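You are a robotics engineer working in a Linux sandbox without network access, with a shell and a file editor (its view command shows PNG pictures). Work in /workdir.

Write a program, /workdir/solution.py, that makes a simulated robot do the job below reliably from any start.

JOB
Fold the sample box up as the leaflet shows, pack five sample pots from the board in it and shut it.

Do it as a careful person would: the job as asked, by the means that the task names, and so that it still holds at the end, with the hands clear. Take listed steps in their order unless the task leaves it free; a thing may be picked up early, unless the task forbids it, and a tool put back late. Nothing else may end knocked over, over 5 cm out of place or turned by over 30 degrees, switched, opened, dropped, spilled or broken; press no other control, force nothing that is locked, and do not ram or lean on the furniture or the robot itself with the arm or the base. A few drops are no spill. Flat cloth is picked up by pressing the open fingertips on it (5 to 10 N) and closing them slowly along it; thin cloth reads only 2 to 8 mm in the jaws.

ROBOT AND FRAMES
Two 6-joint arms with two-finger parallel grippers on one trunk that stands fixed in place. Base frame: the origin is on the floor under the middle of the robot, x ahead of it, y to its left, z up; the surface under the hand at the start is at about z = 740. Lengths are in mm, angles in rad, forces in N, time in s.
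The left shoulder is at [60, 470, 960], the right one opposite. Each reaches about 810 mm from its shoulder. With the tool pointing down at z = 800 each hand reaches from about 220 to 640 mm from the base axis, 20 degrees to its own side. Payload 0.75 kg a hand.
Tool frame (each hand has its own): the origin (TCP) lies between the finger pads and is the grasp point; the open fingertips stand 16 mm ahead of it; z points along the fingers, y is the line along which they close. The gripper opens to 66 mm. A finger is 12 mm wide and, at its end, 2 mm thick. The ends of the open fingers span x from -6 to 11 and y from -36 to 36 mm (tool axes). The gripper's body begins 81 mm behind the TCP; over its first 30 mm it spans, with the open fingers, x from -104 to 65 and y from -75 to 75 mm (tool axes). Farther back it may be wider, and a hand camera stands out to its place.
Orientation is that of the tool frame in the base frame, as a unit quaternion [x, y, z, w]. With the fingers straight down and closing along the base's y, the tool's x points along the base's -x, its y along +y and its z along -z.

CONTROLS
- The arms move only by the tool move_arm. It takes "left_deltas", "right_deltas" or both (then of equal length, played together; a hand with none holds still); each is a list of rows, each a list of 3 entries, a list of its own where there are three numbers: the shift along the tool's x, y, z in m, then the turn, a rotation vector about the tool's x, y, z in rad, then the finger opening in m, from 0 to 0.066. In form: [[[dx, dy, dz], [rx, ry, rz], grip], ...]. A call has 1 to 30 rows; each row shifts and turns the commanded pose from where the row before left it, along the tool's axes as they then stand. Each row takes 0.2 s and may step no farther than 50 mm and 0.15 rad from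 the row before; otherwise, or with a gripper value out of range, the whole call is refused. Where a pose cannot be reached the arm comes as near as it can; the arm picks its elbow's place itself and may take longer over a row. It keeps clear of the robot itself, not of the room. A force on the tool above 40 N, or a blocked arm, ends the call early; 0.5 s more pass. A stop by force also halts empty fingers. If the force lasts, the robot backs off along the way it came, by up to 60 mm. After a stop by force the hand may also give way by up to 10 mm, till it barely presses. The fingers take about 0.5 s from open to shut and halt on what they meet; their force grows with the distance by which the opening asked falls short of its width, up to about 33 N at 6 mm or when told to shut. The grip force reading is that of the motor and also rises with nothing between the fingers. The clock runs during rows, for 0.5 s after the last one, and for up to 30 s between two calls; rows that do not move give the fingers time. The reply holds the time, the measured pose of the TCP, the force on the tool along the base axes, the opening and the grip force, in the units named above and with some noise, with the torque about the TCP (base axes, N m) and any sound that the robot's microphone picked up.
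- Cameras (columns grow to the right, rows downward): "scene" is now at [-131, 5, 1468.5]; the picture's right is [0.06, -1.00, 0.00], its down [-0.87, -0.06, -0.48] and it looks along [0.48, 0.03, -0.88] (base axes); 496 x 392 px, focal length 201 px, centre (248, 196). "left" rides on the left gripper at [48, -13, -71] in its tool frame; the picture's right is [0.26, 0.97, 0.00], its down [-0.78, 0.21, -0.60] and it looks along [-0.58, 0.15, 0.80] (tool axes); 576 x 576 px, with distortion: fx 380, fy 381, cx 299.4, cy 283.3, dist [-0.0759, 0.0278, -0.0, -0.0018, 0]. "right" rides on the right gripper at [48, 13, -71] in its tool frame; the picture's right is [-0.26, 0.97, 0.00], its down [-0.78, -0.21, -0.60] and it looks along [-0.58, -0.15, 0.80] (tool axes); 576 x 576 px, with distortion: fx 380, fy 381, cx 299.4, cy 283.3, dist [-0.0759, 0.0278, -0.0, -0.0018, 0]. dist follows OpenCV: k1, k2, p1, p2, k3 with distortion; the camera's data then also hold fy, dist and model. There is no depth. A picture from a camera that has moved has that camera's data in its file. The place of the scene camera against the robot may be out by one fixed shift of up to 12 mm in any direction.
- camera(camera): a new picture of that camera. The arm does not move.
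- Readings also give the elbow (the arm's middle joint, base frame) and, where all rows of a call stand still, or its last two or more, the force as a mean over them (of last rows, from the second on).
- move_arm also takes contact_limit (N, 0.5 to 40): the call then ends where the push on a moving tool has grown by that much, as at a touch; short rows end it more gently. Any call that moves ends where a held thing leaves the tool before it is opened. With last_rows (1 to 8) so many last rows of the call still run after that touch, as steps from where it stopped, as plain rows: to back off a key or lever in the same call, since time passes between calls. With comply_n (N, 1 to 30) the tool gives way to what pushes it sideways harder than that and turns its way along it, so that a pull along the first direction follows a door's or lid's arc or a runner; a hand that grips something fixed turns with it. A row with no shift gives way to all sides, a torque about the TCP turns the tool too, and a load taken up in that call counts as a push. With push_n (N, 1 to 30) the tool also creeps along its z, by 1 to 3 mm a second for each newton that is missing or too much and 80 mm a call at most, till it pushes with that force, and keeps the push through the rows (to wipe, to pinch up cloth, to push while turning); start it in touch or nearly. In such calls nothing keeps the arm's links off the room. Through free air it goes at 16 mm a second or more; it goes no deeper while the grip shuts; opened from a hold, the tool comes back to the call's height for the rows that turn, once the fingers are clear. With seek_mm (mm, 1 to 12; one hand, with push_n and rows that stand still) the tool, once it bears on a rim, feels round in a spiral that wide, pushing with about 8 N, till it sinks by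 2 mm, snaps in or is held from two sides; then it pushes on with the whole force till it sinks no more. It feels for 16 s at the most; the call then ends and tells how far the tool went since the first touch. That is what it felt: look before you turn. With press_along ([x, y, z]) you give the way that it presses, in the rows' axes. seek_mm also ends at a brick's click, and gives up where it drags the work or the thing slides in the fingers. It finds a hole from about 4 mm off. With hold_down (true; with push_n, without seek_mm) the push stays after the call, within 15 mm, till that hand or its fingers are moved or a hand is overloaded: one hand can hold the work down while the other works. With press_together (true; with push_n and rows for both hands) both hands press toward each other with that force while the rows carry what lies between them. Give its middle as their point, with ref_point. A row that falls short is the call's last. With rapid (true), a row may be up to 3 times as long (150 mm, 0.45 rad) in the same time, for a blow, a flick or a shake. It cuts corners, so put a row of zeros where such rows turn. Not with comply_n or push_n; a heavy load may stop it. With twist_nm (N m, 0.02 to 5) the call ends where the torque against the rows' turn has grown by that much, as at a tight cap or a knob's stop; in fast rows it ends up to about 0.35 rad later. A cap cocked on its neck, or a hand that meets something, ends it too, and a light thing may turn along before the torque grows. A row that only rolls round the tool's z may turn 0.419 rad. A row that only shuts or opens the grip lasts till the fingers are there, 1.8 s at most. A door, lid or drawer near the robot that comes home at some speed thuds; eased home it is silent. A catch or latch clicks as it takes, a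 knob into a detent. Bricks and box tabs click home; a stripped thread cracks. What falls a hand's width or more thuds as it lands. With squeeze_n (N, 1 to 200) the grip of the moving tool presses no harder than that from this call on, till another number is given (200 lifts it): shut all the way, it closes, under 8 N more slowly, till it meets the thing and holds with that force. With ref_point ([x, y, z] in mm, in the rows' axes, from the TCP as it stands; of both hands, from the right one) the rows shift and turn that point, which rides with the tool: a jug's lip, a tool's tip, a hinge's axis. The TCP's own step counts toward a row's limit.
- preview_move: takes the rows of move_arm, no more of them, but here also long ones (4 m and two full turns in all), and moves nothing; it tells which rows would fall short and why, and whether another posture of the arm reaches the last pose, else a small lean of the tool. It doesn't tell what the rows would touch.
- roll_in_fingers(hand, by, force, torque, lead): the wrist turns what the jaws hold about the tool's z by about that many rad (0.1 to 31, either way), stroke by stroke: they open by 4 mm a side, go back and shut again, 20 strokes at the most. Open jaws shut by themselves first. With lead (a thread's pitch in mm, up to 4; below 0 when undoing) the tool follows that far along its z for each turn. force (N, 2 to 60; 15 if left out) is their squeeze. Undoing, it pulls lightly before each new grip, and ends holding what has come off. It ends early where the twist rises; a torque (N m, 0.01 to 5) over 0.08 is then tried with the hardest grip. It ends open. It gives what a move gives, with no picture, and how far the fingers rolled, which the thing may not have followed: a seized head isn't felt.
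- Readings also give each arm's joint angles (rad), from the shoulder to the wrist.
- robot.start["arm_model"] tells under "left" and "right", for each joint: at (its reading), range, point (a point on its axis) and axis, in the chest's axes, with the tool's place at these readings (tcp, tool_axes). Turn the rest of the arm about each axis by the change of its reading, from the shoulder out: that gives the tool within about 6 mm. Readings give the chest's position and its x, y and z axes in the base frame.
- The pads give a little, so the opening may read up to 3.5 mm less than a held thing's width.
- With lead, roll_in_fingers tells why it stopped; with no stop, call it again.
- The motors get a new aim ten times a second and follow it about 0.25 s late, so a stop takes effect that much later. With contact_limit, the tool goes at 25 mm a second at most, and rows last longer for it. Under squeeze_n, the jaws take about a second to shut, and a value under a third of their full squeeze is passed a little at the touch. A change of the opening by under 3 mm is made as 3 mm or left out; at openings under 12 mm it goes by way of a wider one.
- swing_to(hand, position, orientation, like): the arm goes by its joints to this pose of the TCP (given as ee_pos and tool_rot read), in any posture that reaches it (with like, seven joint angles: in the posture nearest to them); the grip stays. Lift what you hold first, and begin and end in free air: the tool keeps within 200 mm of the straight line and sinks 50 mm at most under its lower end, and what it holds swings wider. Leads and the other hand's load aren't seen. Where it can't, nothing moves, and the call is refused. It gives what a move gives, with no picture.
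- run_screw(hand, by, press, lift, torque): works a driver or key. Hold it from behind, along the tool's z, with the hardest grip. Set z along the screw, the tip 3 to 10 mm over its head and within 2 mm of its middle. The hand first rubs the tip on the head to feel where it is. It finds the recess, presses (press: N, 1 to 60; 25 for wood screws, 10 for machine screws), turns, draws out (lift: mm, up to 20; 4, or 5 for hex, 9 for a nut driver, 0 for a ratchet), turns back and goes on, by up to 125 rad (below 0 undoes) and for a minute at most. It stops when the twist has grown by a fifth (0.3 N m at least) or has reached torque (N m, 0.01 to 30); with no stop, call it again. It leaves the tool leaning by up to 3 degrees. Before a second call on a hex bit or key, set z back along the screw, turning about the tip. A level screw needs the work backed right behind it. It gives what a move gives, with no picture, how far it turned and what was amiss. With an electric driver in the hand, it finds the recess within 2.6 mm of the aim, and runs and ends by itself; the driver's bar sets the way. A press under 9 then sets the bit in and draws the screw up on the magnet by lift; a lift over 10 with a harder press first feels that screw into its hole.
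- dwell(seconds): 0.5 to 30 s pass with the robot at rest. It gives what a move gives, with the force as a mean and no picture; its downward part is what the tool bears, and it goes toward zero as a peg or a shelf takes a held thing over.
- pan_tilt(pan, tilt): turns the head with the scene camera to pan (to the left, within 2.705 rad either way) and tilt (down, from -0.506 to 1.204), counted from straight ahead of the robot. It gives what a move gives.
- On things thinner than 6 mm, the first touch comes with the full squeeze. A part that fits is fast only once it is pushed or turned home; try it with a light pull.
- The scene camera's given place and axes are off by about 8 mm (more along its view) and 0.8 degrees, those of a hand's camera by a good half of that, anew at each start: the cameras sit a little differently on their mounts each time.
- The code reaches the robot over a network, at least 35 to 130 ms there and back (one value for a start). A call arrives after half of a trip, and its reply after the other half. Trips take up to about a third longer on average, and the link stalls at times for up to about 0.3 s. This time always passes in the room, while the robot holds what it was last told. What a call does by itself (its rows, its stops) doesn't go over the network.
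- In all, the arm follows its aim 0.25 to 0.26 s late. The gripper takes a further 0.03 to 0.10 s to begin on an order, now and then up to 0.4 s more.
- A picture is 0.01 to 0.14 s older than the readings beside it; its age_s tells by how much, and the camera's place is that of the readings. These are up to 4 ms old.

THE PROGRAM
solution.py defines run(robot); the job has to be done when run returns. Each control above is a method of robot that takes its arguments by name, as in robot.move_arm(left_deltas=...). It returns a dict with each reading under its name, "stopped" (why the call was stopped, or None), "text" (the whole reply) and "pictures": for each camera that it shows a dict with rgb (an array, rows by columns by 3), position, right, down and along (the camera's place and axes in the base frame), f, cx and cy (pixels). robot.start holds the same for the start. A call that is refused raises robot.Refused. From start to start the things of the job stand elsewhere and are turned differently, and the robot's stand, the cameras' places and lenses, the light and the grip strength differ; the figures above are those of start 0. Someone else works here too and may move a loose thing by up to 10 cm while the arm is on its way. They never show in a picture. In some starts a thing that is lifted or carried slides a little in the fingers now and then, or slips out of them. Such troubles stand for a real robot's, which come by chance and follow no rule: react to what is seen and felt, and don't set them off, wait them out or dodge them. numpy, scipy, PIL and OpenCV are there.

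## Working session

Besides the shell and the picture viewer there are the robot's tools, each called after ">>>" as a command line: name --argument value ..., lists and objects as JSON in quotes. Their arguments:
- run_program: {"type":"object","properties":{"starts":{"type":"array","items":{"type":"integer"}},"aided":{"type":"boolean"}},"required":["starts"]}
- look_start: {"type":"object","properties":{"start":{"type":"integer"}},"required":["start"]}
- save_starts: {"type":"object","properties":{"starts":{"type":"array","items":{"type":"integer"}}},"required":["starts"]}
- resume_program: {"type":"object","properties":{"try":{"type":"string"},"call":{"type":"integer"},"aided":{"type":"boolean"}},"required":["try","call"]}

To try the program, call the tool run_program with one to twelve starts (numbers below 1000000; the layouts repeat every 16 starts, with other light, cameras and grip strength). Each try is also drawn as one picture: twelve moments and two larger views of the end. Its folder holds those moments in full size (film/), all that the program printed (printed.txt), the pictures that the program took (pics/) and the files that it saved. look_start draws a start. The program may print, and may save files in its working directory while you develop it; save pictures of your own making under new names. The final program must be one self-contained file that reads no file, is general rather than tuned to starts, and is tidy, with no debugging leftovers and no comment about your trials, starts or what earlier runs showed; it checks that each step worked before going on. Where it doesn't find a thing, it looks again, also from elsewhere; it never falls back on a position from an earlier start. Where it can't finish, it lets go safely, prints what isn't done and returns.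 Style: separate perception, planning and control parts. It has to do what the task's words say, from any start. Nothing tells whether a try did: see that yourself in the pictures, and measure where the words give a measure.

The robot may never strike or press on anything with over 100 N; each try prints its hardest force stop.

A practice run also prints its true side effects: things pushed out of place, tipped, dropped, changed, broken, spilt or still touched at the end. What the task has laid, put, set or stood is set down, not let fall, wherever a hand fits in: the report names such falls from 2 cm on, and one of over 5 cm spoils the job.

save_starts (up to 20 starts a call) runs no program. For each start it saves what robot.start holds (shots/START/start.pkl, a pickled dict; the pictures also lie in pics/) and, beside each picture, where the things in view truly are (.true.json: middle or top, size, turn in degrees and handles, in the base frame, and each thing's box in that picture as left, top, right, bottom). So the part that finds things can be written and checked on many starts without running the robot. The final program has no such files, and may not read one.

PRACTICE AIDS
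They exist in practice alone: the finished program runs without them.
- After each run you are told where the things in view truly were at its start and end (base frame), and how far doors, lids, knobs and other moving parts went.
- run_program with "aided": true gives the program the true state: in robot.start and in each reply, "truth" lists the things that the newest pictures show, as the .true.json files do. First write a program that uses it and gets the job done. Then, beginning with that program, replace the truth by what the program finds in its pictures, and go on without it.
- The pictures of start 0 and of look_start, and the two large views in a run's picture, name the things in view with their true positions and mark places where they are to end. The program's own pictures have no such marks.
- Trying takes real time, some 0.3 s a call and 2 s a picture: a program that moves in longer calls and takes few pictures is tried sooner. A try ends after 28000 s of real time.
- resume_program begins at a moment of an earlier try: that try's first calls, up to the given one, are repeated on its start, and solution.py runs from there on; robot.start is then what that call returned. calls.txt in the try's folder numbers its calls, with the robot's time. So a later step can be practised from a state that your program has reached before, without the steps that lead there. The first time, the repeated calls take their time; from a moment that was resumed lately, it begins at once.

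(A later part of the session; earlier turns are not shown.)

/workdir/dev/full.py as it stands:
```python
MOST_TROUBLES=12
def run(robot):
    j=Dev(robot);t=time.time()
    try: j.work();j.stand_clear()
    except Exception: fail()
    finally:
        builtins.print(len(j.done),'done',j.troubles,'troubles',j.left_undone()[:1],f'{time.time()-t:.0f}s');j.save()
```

>>> run_program --starts '[0,4,6,8]' --aided true

```text
start 0: the program ran to its end; ended at 373 s after 207 calls; force stops 1, the hardest at 42 N; side effects: none; picture: runs/106_start0/film.png
truly, at the start (base frame, mm): sample box middle [409.0, 206.0, 741.0], turned -19.0 degrees; sample pot middle [424.0, -297.0, 761.0], turned -157.0 degrees; sample box inside top [409.0, 208.0, 743.0], turned -19.0 degrees; sample pot middle [445.0, -215.0, 761.0], turned 169.0 degrees; sample pot middle [357.0, -236.0, 761.0], turned -174.0 degrees; sample pot middle [467.0, -133.0, 761.0], turned 135.0 degrees; sample pot middle [378.0, -154.0, 761.0], turned 152.0 degrees; board middle [406.0, -205.0, 744.0], turned 165.0 degrees; sample box inner wall middle [360.0, 60.0, 741.0], turned to -0.0 degrees (shut 90.0, open 0.0); sample box left front ear middle [258.0, 151.0, 741.0], turned to -0.0 degrees (shut 90.0, open 0.0); sample box wall top middle [369.0, 86.0, 741.0], turned to -0.0 degrees (shut 90.0, open 0.0); sample box front wall middle [377.0, 112.0, 741.0], turned to -0.0 degrees (shut 90.0, open 0.0); sample box left side middle [289.0, 246.0, 741.0], turned to 0.0 degrees (shut 90.0, open 0.0); sample box right front ear middle [497.0, 71.0, 741.0], turned to -0.0 degrees (shut 90.0, open 0.0); sample box right side middle [529.0, 166.0, 741.0], turned to 0.0 degrees (shut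 90.0, open 0.0); sample box left back ear middle [321.0, 339.0, 741.0], turned to 0.0 degrees (shut 90.0, open 0.0)
truly, at the end (base frame, mm): sample box middle [318.0, 258.0, 742.0], turned -19.0 degrees; sample pot middle [424.0, -297.0, 761.0], turned -157.0 degrees; sample box inside top [319.0, 259.0, 743.0], turned -19.0 degrees; sample pot middle [445.0, -215.0, 761.0], turned 169.0 degrees; sample pot middle [357.0, -236.0, 761.0], turned -174.0 degrees; sample pot middle [467.0, -133.0, 761.0], turned 135.0 degrees; sample pot middle [378.0, -154.0, 761.0], turned 152.0 degrees; sample box right lid wing middle [490.0, 406.0, 746.0], turned to 12.8 degrees (shut 90.0, open 0.0); sample box right back ear middle [468.0, 311.0, 749.0], turned to 0.0 degrees (shut 90.0, open 0.0); sample box lid middle [380.0, 440.0, 741.0], turned to 0.0 degrees (shut 90.0, open 0.0); sample box back wall middle [350.0, 351.0, 742.0], turned to -0.0 degrees (shut 90.0, open 0.0); sample box lid flap middle [408.0, 523.0, 748.0], turned to 18.9 degrees (shut 90.0, open 0.0); sample box right side middle [437.0, 218.0, 749.0], turned to 18.5 degrees (shut 90.0, open 0.0); box leaflet middle [708.0, 427.0, 873.0], turned -76.0 degrees; sample box left lid wing middle [271.0, 480.0, 742.0], turned to 0.1 degrees (shut 90.0, open 0.0); sample box left back ear middle [230.0, 391.0, 742.0], turned to 0.0 degrees (shut 90.0, open 0.0)
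truly, parts that move: sample box inner wall turns from 90 (shut) to 0 (open) degrees: -0 at the start, -0 to -0 on the way, -0 at the end; sample box left front ear turns from 90 (shut) to 0 (open) degrees: -0 at the start, -0 to -0 on the way, 0 at the end; sample box wall top turns from 90 (shut) to 0 (open) degrees: -0 at the start, -0 to -0 on the way, -0 at the end; sample box front wall turns from 90 (shut) to 0 (open) degrees: -0 at the start, -0 to 0.1 on the way, 0.1 at the end; sample box left side turns from 90 (shut) to 0 (open) degrees: 0 at the start, 0 to 0 on the way, 0 at the end; sample box right front ear turns from 90 (shut) to 0 (open) degrees: -0 at the start, -0 to -0 on the way, 0 at the end; sample box right side turns from 90 (shut) to 0 (open) degrees: 0 at the start, 0 to 46.7 on the way, 18.5 at the end; sample box left back ear turns from 90 (shut) to 0 (open) degrees: 0 at the start, 0 to 0 on the way, 0 at the end

start 4: the program ran to its end; ended at 283 s after 154 calls; force stops 0; side effects: none; picture: runs/106_start4/film.png
truly, at the start (base frame, mm): sample box middle [350.0, 170.0, 741.0], turned -4.0 degrees; sample pot middle [398.0, -191.0, 761.0], turned 113.0 degrees; sample box inside top [350.0, 171.0, 743.0], turned -4.0 degrees; sample pot middle [347.0, -258.0, 761.0], turned 147.0 degrees; sample pot middle [295.0, -326.0, 761.0], turned -179.0 degrees; sample pot middle [257.0, -244.0, 761.0], turned 164.0 degrees; sample pot middle [309.0, -176.0, 761.0], turned 130.0 degrees; sample box inner wall middle [339.0, 16.0, 741.0], turned to -0.0 degrees (shut 90.0, open 0.0); sample box wall top middle [341.0, 43.0, 741.0], turned to -0.0 degrees (shut 90.0, open 0.0); sample box front wall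 middle [343.0, 71.0, 741.0], turned to -0.0 degrees (shut 90.0, open 0.0); sample box right front ear middle [468.0, 61.0, 741.0], turned to -0.0 degrees (shut 90.0, open 0.0); sample box left front ear middle [217.0, 80.0, 741.0], turned to -0.0 degrees (shut 90.0, open 0.0); sample box right side middle [476.0, 160.0, 741.0], turned to 0.0 degrees (shut 90.0, open 0.0); board middle [315.0, -234.0, 744.0], turned 143.0 degrees; sample box left side middle [224.0, 179.0, 741.0], turned to 0.0 degrees (shut 90.0, open 0.0); sample box back wall middle [358.0, 268.0, 741.0], turned to -0.0 degrees (shut 90.0, open 0.0)
truly, at the end (base frame, mm): sample box middle [287.0, 173.0, 742.0], turned -2.0 degrees; sample pot middle [398.0, -191.0, 761.0], turned 113.0 degrees; sample box inside top [287.0, 175.0, 743.0], turned -2.0 degrees; sample pot middle [347.0, -258.0, 761.0], turned 147.0 degrees; sample pot middle [295.0, -326.0, 761.0], turned -179.0 degrees; sample pot middle [257.0, -244.0, 761.0], turned 164.0 degrees; sample pot middle [309.0, -176.0, 761.0], turned 130.0 degrees; sample box right lid wing middle [409.0, 364.0, 743.0], turned to 4.5 degrees (shut 90.0, open 0.0); sample box right back ear middle [415.0, 267.0, 750.0], turned to 0.0 degrees (shut 90.0, open 0.0); sample box lid middle [294.0, 365.0, 741.0], turned to 0.0 degrees (shut 90.0, open 0.0); sample box lid flap middle [297.0, 454.0, 742.0], turned to 0.1 degrees (shut 90.0, open 0.0); sample box back wall middle [290.0, 272.0, 742.0], turned to -0.0 degrees (shut 90.0, open 0.0); sample box right side middle [411.0, 168.0, 750.0], turned to 19.2 degrees (shut 90.0, open 0.0); box leaflet middle [641.0, 516.0, 873.0], turned -80.0 degrees; sample box right front ear middle [407.0, 69.0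, 750.0], turned to -0.0 degrees (shut 90.0, open 0.0); sample box front wall middle [283.0, 74.0, 742.0], turned to 0.1 degrees (shut 90.0, open 0.0)
truly, parts that move: sample box inner wall turns from 90 (shut) to 0 (open) degrees: -0 at the start, -0 to -0 on the way, -0 at the end; sample box wall top turns from 90 (shut) to 0 (open) degrees: -0 at the start, -0 to -0 on the way, -0 at the end; sample box front wall turns from 90 (shut) to 0 (open) degrees: -0 at the start, -0 to 0.1 on the way, 0.1 at the end; sample box right front ear turns from 90 (shut) to 0 (open) degrees: -0 at the start, -0 to -0 on the way, -0 at the end; sample box left front ear turns from 90 (shut) to 0 (open) degrees: -0 at the start, -0 to -0 on the way, -0 at the end; sample box right side turns from 90 (shut) to 0 (open) degrees: 0 at the start, 0 to 48.2 on the way, 19.2 at the end; sample box left side turns from 90 (shut) to 0 (open) degrees: 0 at the start, 0 to 0 on the way, 0 at the end; sample box back wall turns from 90 (shut) to 0 (open) degrees: -0 at the start, -0 to -0 on the way, -0 at the end

start 6: the program ran to its end; ended at 128 s after 50 calls; force stops 0; side effects: none; picture: runs/106_start6/film.png
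truly, at the start (base frame, mm): sample box middle [370.0, 232.0, 741.0], turned -65.0 degrees; sample pot middle [491.0, -49.0, 761.0], turned -165.0 degrees; sample box inside top [371.0, 233.0, 743.0], turned -65.0 degrees; sample pot middle [404.0, -22.0, 761.0], turned 178.0 degrees; sample pot middle [506.0, -132.0, 761.0], turned -131.0 degrees; sample pot middle [420.0, -105.0, 761.0], turned -148.0 degrees; sample pot middle [475.0, 35.0, 761.0], turned 161.0 degrees; sample box right front ear middle [333.0, 76.0, 741.0], turned to -0.0 degrees (shut 90.0, open 0.0); sample box front wall middle [280.0, 190.0, 741.0], turned to -0.0 degrees (shut 90.0, open 0.0); sample box wall top middle [255.0, 178.0, 741.0], turned to -0.0 degrees (shut 90.0, open 0.0); sample box inner wall middle [230.0, 167.0, 741.0], turned to -0.0 degrees (shut 90.0, open 0.0); sample box right side middle [424.0, 118.0, 741.0], turned to 0.0 degrees (shut 90.0, open 0.0); sample box left front ear middle [225.0, 304.0, 741.0], turned to -0.0 degrees (shut 90.0, open 0.0); sample box right back ear middle [512.0, 161.0, 741.0], turned to 0.0 degrees (shut 90.0, open 0.0); sample box back wall middle [459.0, 275.0, 741.0], turned to -0.0 degrees (shut 90.0, open 0.0); sample box left side middle [316.0, 346.0, 741.0], turned to 0.0 degrees (shut 90.0, open 0.0)
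truly, at the end (base frame, mm): sample box middle [365.0, 442.0, 742.0], turned -69.0 degrees; sample pot middle [491.0, -49.0, 761.0], turned -165.0 degrees; sample box inside top [366.0, 443.0, 743.0], turned -69.0 degrees; sample pot middle [404.0, -22.0, 761.0], turned 178.0 degrees; sample pot middle [506.0, -132.0, 761.0], turned -131.0 degrees; sample pot middle [420.0, -105.0, 761.0], turned -148.0 degrees; sample pot middle [475.0, 35.0, 761.0], turned 161.0 degrees; sample box back wall middle [457.0, 477.0, 742.0], turned to 0.0 degrees (shut 90.0, open 0.0); sample box left side middle [320.0, 560.0, 742.0], turned to 0.0 degrees (shut 90.0, open 0.0); sample box front wall middle [272.0, 407.0, 742.0], turned to 0.0 degrees (shut 90.0, open 0.0); sample box left back ear middle [412.0, 595.0, 742.0], turned to 0.0 degrees (shut 90.0, open 0.0); sample box wall top middle [246.0, 397.0, 742.0], turned to -0.0 degrees (shut 90.0, open 0.0); sample box right side middle [409.0, 324.0, 742.0], turned to 0.0 degrees (shut 90.0, open 0.0); sample box left front ear middle [227.0, 525.0, 742.0], turned to 0.0 degrees (shut 90.0, open 0.0); sample box right back ear middle [501.0, 359.0, 742.0], turned to 0.0 degrees (shut 90.0, open 0.0); sample box lid middle [545.0, 510.0, 742.0], turned to -0.0 degrees (shut 90.0, open 0.0)
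truly, parts that move: sample box right front ear turns from 90 (shut) to 0 (open) degrees: -0 at the start, -0 to -0 on the way, -0 at the end; sample box front wall turns from 90 (shut) to 0 (open) degrees: -0 at the start, -0 to -0 on the way, 0 at the end; sample box wall top turns from 90 (shut) to 0 (open) degrees: -0 at the start, -0 to -0 on the way, -0 at the end; sample box inner wall turns from 90 (shut) to 0 (open) degrees: -0 at the start, -0 to -0 on the way, -0 at the end; sample box right side turns from 90 (shut) to 0 (open) degrees: 0 at the start, 0 to 0 on the way, 0 at the end; sample box left front ear turns from 90 (shut) to 0 (open) degrees: -0 at the start, -0 to -0 on the way, 0 at the end; sample box right back ear turns from 90 (shut) to 0 (open) degrees: 0 at the start, 0 to 0 on the way, 0 at the end; sample box back wall turns from 90 (shut) to 0 (open) degrees: -0 at the start, -0 to -0 on the way, 0 at the end
Traceback (most recent call last): | File "solution.py", line 2636, in run | File "solution.py", line 2505, in move_box | <run_path>.Trouble: the box has not followed the hand

start 8: the program ran to its end; ended at 275 s after 152 calls; force stops 0; side effects: none; picture: runs/106_start8/film.png
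truly, at the start (base frame, mm): sample box middle [294.0, 197.0, 741.0], turned -63.0 degrees; sample pot middle [339.0, -145.0, 761.0], turned -89.0 degrees; sample box inside top [296.0, 197.0, 743.0], turned -63.0 degrees; sample pot middle [490.0, -148.0, 761.0], turned -38.0 degrees; sample pot middle [417.0, -192.0, 761.0], turned -72.0 degrees; sample pot middle [412.0, -101.0, 761.0], turned -55.0 degrees; sample pot middle [485.0, -57.0, 761.0], turned -21.0 degrees; sample box back wall middle [383.0, 241.0, 741.0], turned to -0.0 degrees (shut 90.0, open 0.0); sample box right back ear middle [439.0, 128.0, 741.0], turned to 0.0 degrees (shut 90.0, open 0.0); sample box right side middle [351.0, 84.0, 741.0], turned to 0.0 degrees (shut 90.0, open 0.0); board middle [433.0, -136.0, 744.0], turned -59.0 degrees; sample box lid middle [466.0, 283.0, 741.0], turned to -0.0 degrees (shut 90.0, open 0.0); sample box right lid wing middle [521.0, 181.0, 741.0], turned to 0.0 degrees (shut 90.0, open 0.0); sample box front wall middle [206.0, 153.0, 741.0], turned to -0.0 degrees (shut 90.0, open 0.0); sample box right front ear middle [261.0, 39.0, 741.0], turned to -0.0 degrees (shut 90.0, open 0.0); sample box left back ear middle [326.0, 353.0, 741.0], turned to 0.0 degrees (shut 90.0, open 0.0)
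truly, at the end (base frame, mm): sample box middle [277.0, 299.0, 742.0], turned -67.0 degrees; sample pot middle [339.0, -145.0, 761.0], turned -89.0 degrees; sample box inside top [279.0, 300.0, 743.0], turned -67.0 degrees; sample pot middle [490.0, -148.0, 761.0], turned -38.0 degrees; sample pot middle [417.0, -192.0, 761.0], turned -72.0 degrees; sample pot middle [412.0, -101.0, 761.0], turned -55.0 degrees; sample pot middle [485.0, -57.0, 761.0], turned -21.0 degrees; sample box right lid wing middle [502.0, 271.0, 747.0], turned to 17.2 degrees (shut 90.0, open 0.0); sample box right back ear middle [417.0, 224.0, 749.0], turned to 0.1 degrees (shut 90.0, open 0.0); sample box lid middle [454.0, 376.0, 741.0], turned to 0.0 degrees (shut 90.0, open 0.0); sample box back wall middle [368.0, 338.0, 742.0], turned to -0.1 degrees (shut 90.0, open 0.0); sample box lid flap middle [536.0, 411.0, 742.0], turned to 0.1 degrees (shut 90.0, open 0.0); sample box right side middle [327.0, 184.0, 749.0], turned to 17.2 degrees (shut 90.0, open 0.0); sample box left lid wing middle [411.0, 483.0, 742.0], turned to 0.0 degrees (shut 90.0, open 0.0); sample box left back ear middle [318.0, 454.0, 742.0], turned to 0.0 degrees (shut 90.0, open 0.0); sample box right front ear middle [235.0, 145.0, 749.0], turned to 0.0 degrees (shut 90.0, open 0.0)
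truly, parts that move: sample box back wall turns from 90 (shut) to 0 (open) degrees: -0 at the start, -0.1 to 0.1 on the way, -0.1 at the end; sample box right back ear turns from 90 (shut) to 0 (open) degrees: 0 at the start, 0 to 0.1 on the way, 0.1 at the end; sample box right side turns from 90 (shut) to 0 (open) degrees: 0 at the start, 0 to 44.8 on the way, 17.2 at the end; sample box lid turns from 90 (shut) to 0 (open) degrees: -0 at the start, -0.1 to 0.1 on the way, 0 at the end; sample box right lid wing turns from 90 (shut) to 0 (open) degrees: 0 at the start, 0 to 44.5 on the way, 17.2 at the end; sample box front wall turns from 90 (shut) to 0 (open) degrees: -0 at the start, -0 to 0.1 on the way, 0.1 at the end; sample box right front ear turns from 90 (shut) to 0 (open) degrees: -0 at the start, -0 to -0 on the way, 0 at the end; sample box left back ear turns from 90 (shut) to 0 (open) degrees: 0 at the start, 0 to 0 on the way, 0 at the end
```

```bash
cd /workdir; grep -h "^##" runs/106_*/out.txt | sort | cut -c4-
```

```text
D LF -1 -0 d[-119.  393.] a7 g-2.7 in6.1 F-2,8 | 17 g-0.7 m2 e0.6,0.0 F-3,14 | 24 g-0.7 m2 e1.0,0.5 F-2,16 | 34 g-1.3 m2 e1.4,0.3 F-1,22
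D RLW +1 -0 d[-340. -325.] a12 g-6.0 in5.6 F-0,15 | 22 g-0.4 m0 e0.7,0.2 F-4,17 | 29 g-0.9 m0 e0.9,0.2 F-4,17 | 40 g-2.0 m0 e0.6,0.9 F-3,17
D RLW +1 -24 d[-351.   70.] a2 g-1.6 in8.3 F-5,9 | 13 g-1.7 m1 e0.5,-0.2 F-7,11 | 18 g-3.3 m2 e0.4,-0.1 F-6,12 | 4 g-6.5 m2 e2.2,-0.5 F-1,13
D RLW -1 +24 d[-415.  -76.] a0 g+0.2 in7.2 F-2,16 | 10 g-0.7 m-3 e0.7,-0.0 F-5,16 | 0 g-5.7 m-3 e2.9,-0.4 F-1,18 | 0 g-5.7 m-3 e3.2,-0.3 F2,19
D RS +1 -12 d[-349. -137.] a7 g-2.5 in5.7 F-1,19 | 18 g-0.4 m0 e0.3,0.0 F-5,16 | 25 g-1.1 m0 e0.8,0.1 F-4,15 | 36 g-2.0 m0 e1.2,0.5 F-1,18
D RS +1 -24 d[-424.  110.] a8 g+0.4 in8.2 F-4,19 | 20 g-1.4 m-1 e0.5,0.0 F-7,14 | 26 g-3.0 m-1 e0.3,0.1 F-6,13 | 36 g-3.7 m-1 e1.3,0.2 F-5,14
D RS -1 -0 d[-360.  278.] a0 g-1.4 in5.0 F-2,18 | 12 g-0.6 m-2 e0.8,0.1 F-5,15 | 18 g-0.9 m-2 e1.4,0.4 F-4,16 | 8 g-6.7 m0 e2.7,-0.1 F-2,13
E RLW +1 -0 d[-340. -325.] a7 g-2.9 in7.2 F-6,12 | 18 g-0.5 m0 e0.5,0.2 F-4,22 | 24 g-0.9 m0 e0.8,0.5 F-5,23 | 35 g-1.3 m0 e1.1,0.9 F-3,24
E RLW +1 -24 d[-345.   74.] a4 g-0.8 in8.5 F-3,9 | 15 g-0.5 m0 e0.7,-0.0 F-5,20 | 19 g-0.6 m0 e1.1,0.2 F-5,18 | 4 g-5.1 m0 e3.5,-0.5 F2,25
E RLW -1 +24 d[-415.  -77.] a0 g+0.2 in8.0 F-4,12 | 10 g-0.4 m0 e0.3,-0.2 F-5,22 | 0 g-3.7 m0 e2.6,-0.2 F-2,26 | 0 g-4.3 m0 e2.8,0.1 F0,26
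E RS +1 -12 d[-347. -138.] a12 g-1.8 in5.7 F-3,20 | 23 g-0.7 m0 e0.5,0.2 F-5,20 | 30 g-1.4 m0 e1.0,0.1 F-4,22 | 40 g-2.2 m0 e1.3,0.4 F1,29
E RS +1 -24 d[-425.  113.] a0 g+0.0 in7.7 F-6,16 | 11 g-0.3 m0 e0.8,-0.1 F-7,19 | 18 g-0.6 m0 e1.2,0.4 F-6,21 | 27 g-2.6 m0 e0.9,0.1 F-4,22
E RS -1 -0 d[-360.  254.] a8 g-2.5 in5.7 F-2,19 | 19 g-0.8 m-1 e0.7,0.1 F-5,22 | 26 g-1.1 m-1 e1.2,0.4 F-2,23 | 36 g-2.1 m-1 e1.8,0.5 F-0,27
E lid flap trouble the left hand was stopped: stopped in row 2 (left hand): the force on the tool passed its 
F LF -1 -0 d[-119.  393.] a0 g+0.6 in6.6 F-4,12 | 10 g-0.3 m3 e1.2,0.4 F-7,14 | 17 g-0.7 m3 e2.0,0.2 F-6,16 | 26 g-1.3 m3 e2.3,0.6 F-6,18
F RLW +1 -0 d[-340. -325.] a0 g-0.3 in6.1 F-5,10 | 10 g-0.4 m1 e1.3,0.2 F-10,15 | 17 g-0.6 m1 e1.4,0.3 F-9,16 | 27 g-1.3 m1 e2.0,0.9 F-6,16
F RLW +1 -24 d[-355.   67.] a2 g-1.1 in8.3 F-6,8 | 12 g-0.8 m7 e2.5,0.5 F-7,15 | 17 g-1.0 m7 e2.8,0.6 F-4,18 | 2 g-4.8 m7 e5.0,-0.0 F1,22
F RLW -1 +24 d[-413.  -73.] a8 g-0.5 in7.5 F-7,14 | 19 g-0.7 m-0 e2.3,0.0 F-9,16 | 26 g-1.3 m-0 e2.7,0.4 F-7,15 | 35 g-4.0 m-0 e2.0,0.1 F-4,18
F RS +1 -12 d[-354. -134.] a0 g-2.3 in5.3 F-3,20 | 10 g-1.5 m2 e1.8,-0.0 F-8,16 | 17 g-2.0 m2 e2.2,0.3 F-7,15 | 27 g-2.4 m2 e2.4,0.6 F-6,18
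F RS +1 -24 d[-420.  106.] a16 g-0.3 in6.7 F-3,20 | 29 g-2.6 m-0 e2.0,-0.1 F-7,17 | 36 g-3.3 m-0 e2.6,0.2 F-7,16 | 47 g-4.6 m-0 e3.5,-0.0 F-2,20
F RS -1 -0 d[-360.  254.] a13 g-3.9 in5.1 F1,22 | 25 g-0.8 m-1 e1.1,0.4 F-8,15 | 32 g-1.5 m-1 e1.7,0.4 F-5,18 | 43 g-3.4 m-1 e1.7,0.4 F-6,19
G LF -1 -0 d[-119.  393.] a11 g-4.4 in5.4 F-2,11 | 22 g-0.6 m0 e0.6,-0.1 F-7,20 | 28 g-0.9 m0 e1.0,0.1 F-6,21 | 39 g-1.3 m0 e1.6,0.3 F-5,31
G RLW +1 -0 d[-340. -325.] a14 g-8.2 in6.1 F-0,20 | 26 g-0.4 m0 e0.5,-0.0 F-11,21 | 34 g-0.7 m0 e0.8,0.4 F-9,24 | 44 g-1.1 m0 e1.1,0.7 F-6,26
G RLW +1 -24 d[-356.   66.] a0 g-0.5 in7.5 F-5,10 | 11 g-0.4 m0 e1.0,0.2 F-9,20 | 17 g-0.8 m0 e1.4,0.6 F-6,24 | 2 g-5.2 m0 e4.1,-0.3 F-1,25
G RLW -1 +24 d[-414.  -74.] a0 g-0.2 in7.7 F-3,13 | 10 g-0.3 m0 e0.7,0.1 F-9,23 | 17 g-1.0 m0 e1.2,0.1 F-7,24 | 28 g-1.9 m0 e1.7,0.4 F-4,26
G RS +1 -12 d[-345. -140.] a15 g-2.5 in5.8 F-1,22 | 26 g-1.3 m-1 e0.5,0.1 F-8,24 | 34 g-2.0 m-1 e1.1,0.1 F-6,25 | 45 g-3.1 m0 e1.8,0.4 F-5,26
G RS +1 -24 d[-421.  108.] a12 g+0.0 in7.8 F-2,17 | 24 g-1.0 m0 e1.0,0.0 F-10,22 | 31 g-1.6 m0 e1.7,0.3 F-6,27 | 42 g-2.9 m0 e2.2,0.5 F-2,28
G RS -1 -0 d[-358.  256.] a17 g-4.2 in6.6 F3,22 | 30 g-1.2 m0 e1.1,0.4 F-8,25 | 37 g-2.0 m0 e1.8,0.8 F-3,25 | 48 g-3.1 m0 e2.6,0.4 F-1,30
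```

```bash
cd /workdir && ls && wc -l src/*.py dev/h.py dev/full.py final.py mk.sh && cat final.py mk.sh
```

```text
cam.py
dev
ed.py
edgeres.py
errfit.py
errfit2.py
final.py
fing.py
fing2.py
flatfit.py
geo_truth.py
ident.py
ident2.py
ident3.py
ident4.py
kin0.py
lay.py
mk.sh
mm.py
mont.py
mosaic.py
o.sh
pics
rect.py
runs
servo.py
shape.py
shots
solution.py
src
start0
tmp
   484 src/a_base.py
   521 src/b_vision.py
   787 src/c_plan.py
   179 src/d_control.py
   550 src/e_job.py
   106 dev/h.py
     7 dev/full.py
     6 final.py
     2 mk.sh
  2642 total
import re
s=''.join(open(f'src/{n}.py').read() for n in ('a_base','b_vision','c_plan','d_control','e_job'))
s='\n'.join(l for l in s.split('\n') if not re.match(r'\s*(self\.(note|mark|mark_before)\(|pinched = )',l))
open('solution.py','w').write(s)
compile(s,'solution.py','exec')
print(len(s.split('\n')),'lines; long:',sum(len(l)>132 for l in s.split('\n')))
#!/bin/bash
cd /workdir; cat src/a_base.py src/b_vision.py src/c_plan.py src/d_control.py src/e_job.py dev/h.py "$@" > solution.py; python -c "exec(open('solution.py').read())"
```

```bash
cd /workdir && cat src/e_job.py | sed -n 1,420p
```

```text
# ======================================================================================================================
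# The job: looking after the world
# ======================================================================================================================

WELL_SEEN, SEEN, FEW_EDGES, MOVED = 0.6, 0.45, 60, 15.0


class Astray(Trouble):
    """A thing is not where it was; nothing has been touched."""


class Bench:
    """Keeps the picture of the world up to date, and moves the hands about in it."""

    def __init__(self, robot):
        self.rig, self.world, self.false_alarm = Rig(robot), None, False

    def travel(self, hand, joints, grip, laden=False):
        rig = self.rig
        rig.regain_step(hand)
        route = plan_travel(hand, rig.joints(hand), joints, max(grip, rig.gap(hand)), self.world, rig.balls(OTHER[hand]), laden)
        if not rig.follow_joints(hand, route, grip, carrying=laden):
            raise Trouble(f'the {hand} arm was stopped on its way: {rig.reading["stopped"]}')

    def park(self, hand):
        if np.abs(self.rig.joints(hand) - park_joints(hand))[:3].max() > 0.1:
            self.travel(hand, park_joints(hand), self.rig.servo[hand].grip)

    def reach(self, hand, stroke, laden=False):
        """Travels to where a stroke begins."""
        joints = solve_arm(hand, stroke.tcp[0] - self.rig.calibration[hand].shift, stroke.rot[0])
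        self.travel(hand, joints, stroke.grip[0], laden)

    def withdraw(self, hand):
        """Wherever a hand is at work, it opens a little and draws back along its fingers."""
        rig = self.rig
        now, gap = rig.pose(hand), rig.gap(hand)
        if now.tip[0, 2] < TABLE_Z + 180 and now.rot[0, 2, 2] < 0:
            gaps = np.minimum(gap + np.array([3, 6, 10, 14, 18]), FULL_GAP)
            opened = replace(now[[0] * 5], gap=gaps, grip=gaps).shifted(vectors(0, 0, [0, 1, 2, 3, 4]))
            away = opened + opened.onward(80 * unit(Z - now.rot[0, :, 2]), 12)
            rig.follow(hand, away[:max(1, np.argmin(np.r_[rig.within_reach(hand, away), False]))])

    def view(self, hand, points, distance, taken=()):
        rig = self.rig
        joints = plan_view(hand, rig.calibration[hand].seat, points, distance, self.world, rig.balls(OTHER[hand]),
                           rig.joints(hand), taken)
        if joints is None:
            raise Trouble(f'the {hand} camera cannot be brought over the place')
        self.travel(hand, joints, FULL_GAP)
        return rig.picture(hand)

    def survey(self):
        """Finds all things, and calibrates arms and cameras on the flat blank, which must lie still meanwhile."""
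        rig = self.rig
        for hand in HANDS:
            rig.regain_step(hand)
            rig.follow_joints(hand, park_joints(hand)[None], FULL_GAP)
        for pan in (None, None, 0.25, -0.2, 0.0):
            if pan is not None:
                rig.call('pan_tilt', pan=pan, tilt=1.05)
            rig.forget_calibration()
            scene = rig.picture('scene')
            blank = find_blank(scene)
            self.world = blank and find_world(scene, blank.box)
            if self.world and self.calibrate_on(blank, scene):
                scene = rig.picture('scene')
                box, share = fit_box(scene, blank.box, ())
                self.note('survey', share, apart(box, blank.box))
                self.world = find_world(scene, blank.box)
                if self.world and share > SEEN and apart(box, blank.box) < 5:
                    return
        raise Trouble('the blank and the board are not to be found')

    def calibrate_on(self, blank, scene):
        views = [scene]
        for hand in HANDS:
            taken = []
            for distance in (330, 260, 260, 300):
                view = self.view(hand, blank.box.rim(50), distance, taken)
                if not taken:
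                    find_mount(view)
                taken.append(view)
                if match_view(view, blank, self.world.fixtures()) > WELL_SEEN:
                    views.append(view)
                    calibrate(views, blank)
            self.park(hand)
            self.note('views', len(views))
            if sum(view.camera == hand for view in views) < 3:
                return False
        return True

    def sight(self, view, reach=0, sweep=0, in_doubt=(), held=()):
        screens = [*self.world.screens(), *held]
        if reach:
            return find_box(view, self.world.box, screens, reach, sweep, in_doubt)
        return fit_box(view, self.world.box, screens)

    def look(self, in_doubt=()):
        """Finds the box anew, and the angles of the panels in doubt; gives the last view and the box as seen in it."""
        hand = min(HANDS, key=lambda hand: np.linalg.norm(SHOULDER[hand] - self.world.box.frame.origin))
        taken, sights = [], []
        self.park(OTHER[hand])
        while len(sights) < (3 if in_doubt else 1):
            missed = len(taken) - len(sights)
            if missed > 3:
                raise Trouble('the box is not to be seen as it should be')
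            if missed % 2 and not sights:
                self.park(hand)
                box, share = self.sight(self.rig.picture('scene'), 130 * (missed + 1) / 2, 60 * missed, in_doubt)
                self.world = self.world.at(box.place) if share > SEEN else self.world
            taken.append(self.view(hand, self.world.box.rim(50), 350, taken))
            box, share = self.sight(taken[-1], 54, 24, in_doubt)
            if share > WELL_SEEN - 0.04 * missed:
                sights.append((taken[-1], box))
                self.world = self.world.at(box.place)
        self.world = self.world.bent(find_angles(sights, self.world.screens(), in_doubt))
        return sights[-1]

    def pots_in_box(self, view):
        frame = self.world.box.frame
        return [frame.into(foot)[:2] for foot in find_pots(view, frame.origin[:2], (100, 100), CARD) if self.world.in_box(foot)]

    def take_stock(self, false_pots=()):
        """Finds the pots anew: in the box, then in the scene, then with the hands' cameras from all over the table."""
        def add(view, middle, reach):
            for x, y, _ in find_pots(view, middle, reach, CARD * 2, 0.5):
                known = [*self.world.pots, *false_pots]
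                if (len(self.world.pots) + len(self.world.packed) < POT_COUNT and self.world.may_stand(x, y)
                        and all(np.hypot(x - other[0], y - other[1]) > POT_RADIUS for other in known)):
                    self.world.pots.append(self.world.foot(x, y))

        packed = self.pots_in_box(self.look()[0])
        self.world = replace(self.world, pots=[], packed=packed)
        for hand in HANDS:
            self.park(hand)
        scene = self.rig.picture('scene')
        self.world.board = refind_board(scene, self.world.board)
        add(scene, *SEARCHED)
        for x, y in [self.world.board[:2], self.world.box.place[:2], *grid((330, 560), (-200, 50, 300, 520))]:
            if len(self.world.pots) + len(self.world.packed) >= POT_COUNT:
                break
            hand = 'left' if y > 0 else 'right'
            self.park(OTHER[hand])
            add(self.view(hand, vectors(*(grid((-90, 90), (-90, 90)) + (x, y)).T, TABLE_Z), 350), (x, y), (190, 190))
        self.note('stock', len(self.world.pots), len(self.world.packed))


# ======================================================================================================================
# The job: the steps
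# ======================================================================================================================

SETTING_TIME, ONE_CARD, DOUBLE_WALL, JAMMED, POT_HELD = 6.0, (1.0, 5.0), (6.5, 13.0), 22.0, (32.0, 46.0)


class Hands(Bench):
    """Does single steps as they were planned, and feels whether they work."""

    def placed(self, plan):
        frame = self.world.box.frame @ plan.way.frame
        return {name: stroke.placed(frame) for name, stroke in plan.way.strokes.items()}

    def confirm(self, hand, held=()):
        """From where the hand is, and past what it holds, sees that the box is still there, and just where."""
        view = self.rig.picture(hand)
        if len(Sighting(view, BoxShape(self.world.box), [*self.world.screens(), *held]).visible()) < FEW_EDGES:
            return
        box, share = self.sight(view, held=held)
        if share < WELL_SEEN:
            box, share = max((box, share), self.sight(view, 40, 16, held=held), key=lambda found: found[1])
        excused, self.false_alarm = self.false_alarm, False
        if share >= SEEN and apart(box, self.world.box) < 2 * MOVED:
            self.world = self.world.at(box.place)
        elif not excused:
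            raise Astray('the box is not where it was')

    def begin(self, plan, first='descend'):
        """Brings the hands to their work, and gives the strokes for where the box is then seen to be."""
        rig, other = self.rig, OTHER[plan.hand]
        self.park(other)
        self.reach(plan.hand, self.placed(plan)[first])
        if plan.hold:
            self.reach(other, plan.hold.shifted(70 * Z))
        self.confirm(plan.hand)
        if plan.hold:
            rig.move(other, plan.hold.shifted(70 * Z).onward(-58 * Z, 20))
            rig.press(other, plan.hold, 20)
        return self.placed(plan)

    def let_go(self, plan):
        if plan.hold:
            self.rig.move(OTHER[plan.hand], plan.hold + plan.hold.onward(70 * Z, 15))
            self.park(OTHER[plan.hand])

    def expect(self, hand, least, most, complaint):
        self.note(complaint[:14], self.rig.gap(hand))
        if not least <= self.rig.gap(hand) <= most:
            raise Trouble(complaint)

    def level(self, plan, strokes):
        """Seats one fingertip after the other; gives the strokes, turned by as much as the hand was out of level."""
        rig, hand = self.rig, plan.hand
        axis = (self.world.box.frame @ plan.way.frame).rot[:, 1]
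        rig.move(hand, strokes['descend'])
        for _ in range(3):
            rig.press(hand, strokes['outer seat'], SEAT_PUSH)
            bias = -rig.touch(hand, strokes['inner seat']) / SEAT_LEVER
            self.note('seat', np.degrees(bias))
            strokes = {name: stroke.turned(from_rotvec(bias * axis)) for name, stroke in strokes.items()}
            if abs(np.degrees(bias)) < SEAT_ROCK / 2:
                return strokes
        raise Trouble('the fingers do not come to stand level')

    def prise(self, hand, strokes, angle):
        """Lifts a flap off the table, from the angle that it has. A harder squeeze would make the inner finger slide."""
        lifts = sum(name.startswith('pinch') for name in strokes)
        for number in range(np.searchsorted([*FLAP_LIFTS[1:], FLAP_LIFTS[-1] + 14], angle + 3), lifts):
            pinch, rock = strokes[f'pinch {number}'], strokes[f'rock {number}']
            self.rig.move(hand, pinch, squeeze_n=9.5)
            pinched = self.rig.gap(hand)
            self.rig.move(hand, rock)
            self.rig.wait(1.5)
            slipped = self.rig.gap(hand) < rock.grip[-1] + 2
            self.note('rock', pinched - pinch.gap[-1], self.rig.gap(hand) - rock.gap[-1])
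            self.rig.move(hand, strokes[f'ease {number}'])
            if slipped:
                raise Trouble('the edge has slipped off the finger')

    def fold_flap(self, plan, step):
        rig, hand = self.rig, plan.hand
        strokes = self.level(plan, self.begin(plan))
        self.prise(hand, strokes, self.world.box.angles[step.panels[0]])
        rig.move(hand, strokes['fork'])
        rig.move(hand, strokes['shut'], squeeze_n=25)
        self.expect(hand, *ONE_CARD, 'the flap is not between the fingers')
        rig.move(hand, strokes['fold'])
        rig.wait(SETTING_TIME)
        self.expect(hand, *ONE_CARD, 'the flap has left the fingers')
        rig.move(hand, strokes['return'])
        if 'crease' in strokes:
            rig.move(hand, strokes['part'])
            rig.press(hand, strokes['anchor'], 18)
            rig.move(hand, strokes['crease'], squeeze_n=25)
            rig.wait(SETTING_TIME)
            self.note('peak')
        rig.move(hand, strokes['leave'])

    def fold_ear(self, plan, step):
        rig, hand = self.rig, plan.hand
        strokes = self.begin(plan)
        first = int(np.searchsorted([end - 25 for _, _, end, _ in EAR_SWEEPS[:-1]], self.world.box.angles[step.panels[0]]))
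        for sweep in range(first, len(EAR_SWEEPS)):
            if sweep == first:
                rig.move(hand, strokes[f'anchor {sweep}'][[0] * 3].shifted(vectors(0, 0, [75, 45, 15])))
            rig.press(hand, strokes[f'anchor {sweep}'], 16)
            rig.move(hand, strokes[f'sweep {sweep}'], squeeze_n=20)
            rig.wait(SETTING_TIME / (len(EAR_SWEEPS) - sweep))
            self.expect(hand, ONE_CARD[0], JAMMED, 'the ear has not come along')
            rig.move(hand, strokes[f'return {sweep}'])

    def fold_wall(self, plan, step):
        rig, hand = self.rig, plan.hand
        strokes = self.begin(plan)
        rig.move(hand, strokes['descend'] + strokes['hold'], squeeze_n=25)
        self.expect(hand, *ONE_CARD, 'the wall is not between the fingers')
        rig.move(hand, strokes['leave'])

    def fold_front(self, plan, step):
        """Goes on from where the three panels of the front wall stand."""
        rig, hand = self.rig, plan.hand
        wall, top, inner = (self.world.box.angles[name] for name in FRONT[:3])
        flat = wall < 25 and top == 0
        strokes = self.begin(plan, 'descend' if flat else 'enter')
        if flat:
            strokes = self.level(plan, strokes)
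            self.prise(hand, strokes, inner)
            rig.move(hand, strokes['stand'])
            rig.wait(SETTING_TIME / 2)
            self.note('stood')
        rig.move(hand, strokes['sink' if flat else 'enter'])
        if top == 0:
            rig.move(hand, strokes['clamp'], squeeze_n=200)
            self.expect(hand, *ONE_CARD, 'the inner wall is not between the fingers')
            rig.move(hand, strokes['twist'])
            rig.wait(SETTING_TIME)
            self.expect(hand, ONE_CARD[0], DOUBLE_WALL[0], 'the inner wall has left the fingers')
            self.world = self.world.bent({'wall top': rest_angle(90)})
            rig.move(hand, strokes['part'])
        self.roll_over(hand, strokes)
        self.let_go(plan)

    def roll_over(self, hand, strokes):
        """Takes the inner wall down over the ears, and works it lower till its tabs click."""
        rig, clicks = self.rig, self.rig.clicks
        rig.move(hand, strokes['rear'] + strokes['roll'], squeeze_n=200)
        self.note('rolled')
        rig.move(hand, strokes['squeeze'])
        self.expect(hand, *DOUBLE_WALL, 'the inner wall has not come down')
        self.world = self.world.bent({'wall top': 80.0})
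        for shears in range(1, 7):
            rig.move(hand, strokes['shear'])
            self.note('sheared', rig.gap(hand))
            rig.move(hand, strokes['regrip'])
            if shears > 2 and rig.clicks > clicks:
                break
        rig.move(hand, strokes['leave'])
        if rig.clicks == clicks:
            raise Trouble('the tabs have not clicked')

    def fold_back(self, plan, step):
        rig, hand = self.rig, plan.hand
        strokes = self.begin(plan)
        rig.move(hand, strokes['descend'] + strokes['hold'], squeeze_n=12)
        self.expect(hand, *ONE_CARD, 'the wing is not between the fingers')
        rig.move(hand, strokes['rise'])
        rig.wait(SETTING_TIME)
        self.expect(hand, *ONE_CARD, 'the wing has left the fingers')
        rig.move(hand, strokes['sink'] + strokes['leave'])
        self.let_go(plan)

    def fold_lid(self, plan, step):
        rig, back, front = self.rig, plan.hand, plan.partner.hand
        tucking = self.begin(plan.partner)
        self.reach(back, self.placed(plan)['descend'])
        self.confirm(back)
        sweeping = self.placed(plan)
        rig.move(front, tucking['descend'])
        rig.move(back, sweeping['descend'] + sweeping['sweep'])
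        self.note('swept')
        for name in ('around', 'take', 'push', 'tuck', 'slip', 'press'):
            rig.move(front, tucking[name])
            self.note(name, rig.force(front) @ self.world.box.frame.rot)
        rig.wait(SETTING_TIME)
        rig.move(front, tucking['leave'])
        rig.move(back, sweeping['leave'])
        rig.wait(SETTING_TIME)

    def slide(self, plan, places):
        """Takes hold of the box and moves it through these places."""
        rig, hand = self.rig, plan.hand
        strokes = self.begin(plan)
        home = self.world.box.frame.inverse()
        rig.move(hand, strokes['descend'])
        if plan.way.touching:
            rig.move(hand, strokes['hold'], squeeze_n=25)
            self.expect(hand, *ONE_CARD, 'the wall is not between the fingers')
            held = strokes['hold'][-1].shifted(2 * Z)
        else:
            rig.press(hand, strokes['hold'], 12)
            held = strokes['hold']
        path = [held.placed(on_table(place) @ home) for place in places[1:]]
        path = sum(path[1:], path[0])
        if not plan.way.touching:
            path = path.pushing(6 * unit(np.diff(path.tip, axis=0, prepend=held.tip)) - 12 * Z)
        self.world = self.world.at(places[len(places) // 2])
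        rig.move(hand, path)
        self.world = self.world.at(places[-1])
        rig.move(hand, self.placed(plan)['leave'])

    def spot_pot(self, hand, foot):
        """Where the pot truly stands that is expected at this foot, or None."""
        seen = find_pots(self.rig.picture(hand), foot[:2], (24, 24), foot[2] - TABLE_Z)
        return seen[0] if seen else None

    def pick(self, plan):
        rig, hand = self.rig, plan.hand
        self.park(OTHER[hand])
        self.reach(hand, plan.pick.shifted(plan.start + HOVER * Z))
        foot = self.spot_pot(hand, plan.start)
        if foot is None:
            raise Astray('a pot is not where it was')
        self.note('pot', foot - plan.start)
        self.world = self.world.without(plan.start)
        pick = plan.pick.shifted(foot)
        rig.move(hand, pick.shifted(HOVER * Z).onward(-HOVER * Z, 20))
        rig.move(hand, replace(pick, grip=np.zeros(1))[[0] * 5], squeeze_n=15)
        self.expect(hand, *POT_HELD, 'the pot is not between the fingers')
        return foot

    def set_down(self, hand, pose):
        """Lowers the held pot from above, till the hand has this pose, and lets go of it."""
        held = replace(pose, grip=np.zeros(1))
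        self.rig.move(hand, held.shifted(HOVER * Z).onward((8 - HOVER) * Z, 18) + held.shifted(8 * Z).onward(-10 * Z, 3.5), carrying=True)
        self.rig.move(hand, pose[[0] * 3] + pose.onward(HOVER * Z, 20))

    def carry(self, plan):
        """A pot that cannot be taken to its goal is put back."""
        rig, hand, box = self.rig, plan.hand, self.world.box
        home, goal = plan.pick.shifted(self.pick(plan)), plan.goal
        try:
            rig.move(hand, replace(home, grip=np.zeros(1)).onward(HOVER * Z, 16), carrying=True)
            self.reach(hand, replace(plan.place, grip=np.zeros(1)).shifted(goal + HOVER * Z), laden=True)
            if self.world.in_box(goal):
                self.confirm(hand, [pot_solid(goal + HOVER * Z, 4)])
                goal = self.world.box.frame.out(box.frame.into(goal))
            self.expect(hand, *POT_HELD, 'the pot has slipped')
        except Trouble:
            rig.wait(1)
            if rig.gap(hand) > POT_HELD[0]:
                self.reach(hand, replace(home, grip=np.zeros(1)).shifted(HOVER * Z), laden=True)
                self.set_down(hand, home)
            raise
        self.set_down(hand, plan.place.shifted(goal))
        foot = self.spot_pot(hand, goal)
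        if foot is None:
            raise Trouble('the pot does not stand where it was put')
        self.note('stands', foot - goal)
        if self.world.in_box(foot):
            self.world.packed.append(self.world.box.frame.into(foot)[:2])
        else:
            self.world.pots.append(foot)


# ======================================================================================================================
# The job: order, checks and second tries
# ======================================================================================================================

MOST_TROUBLES = 25
```

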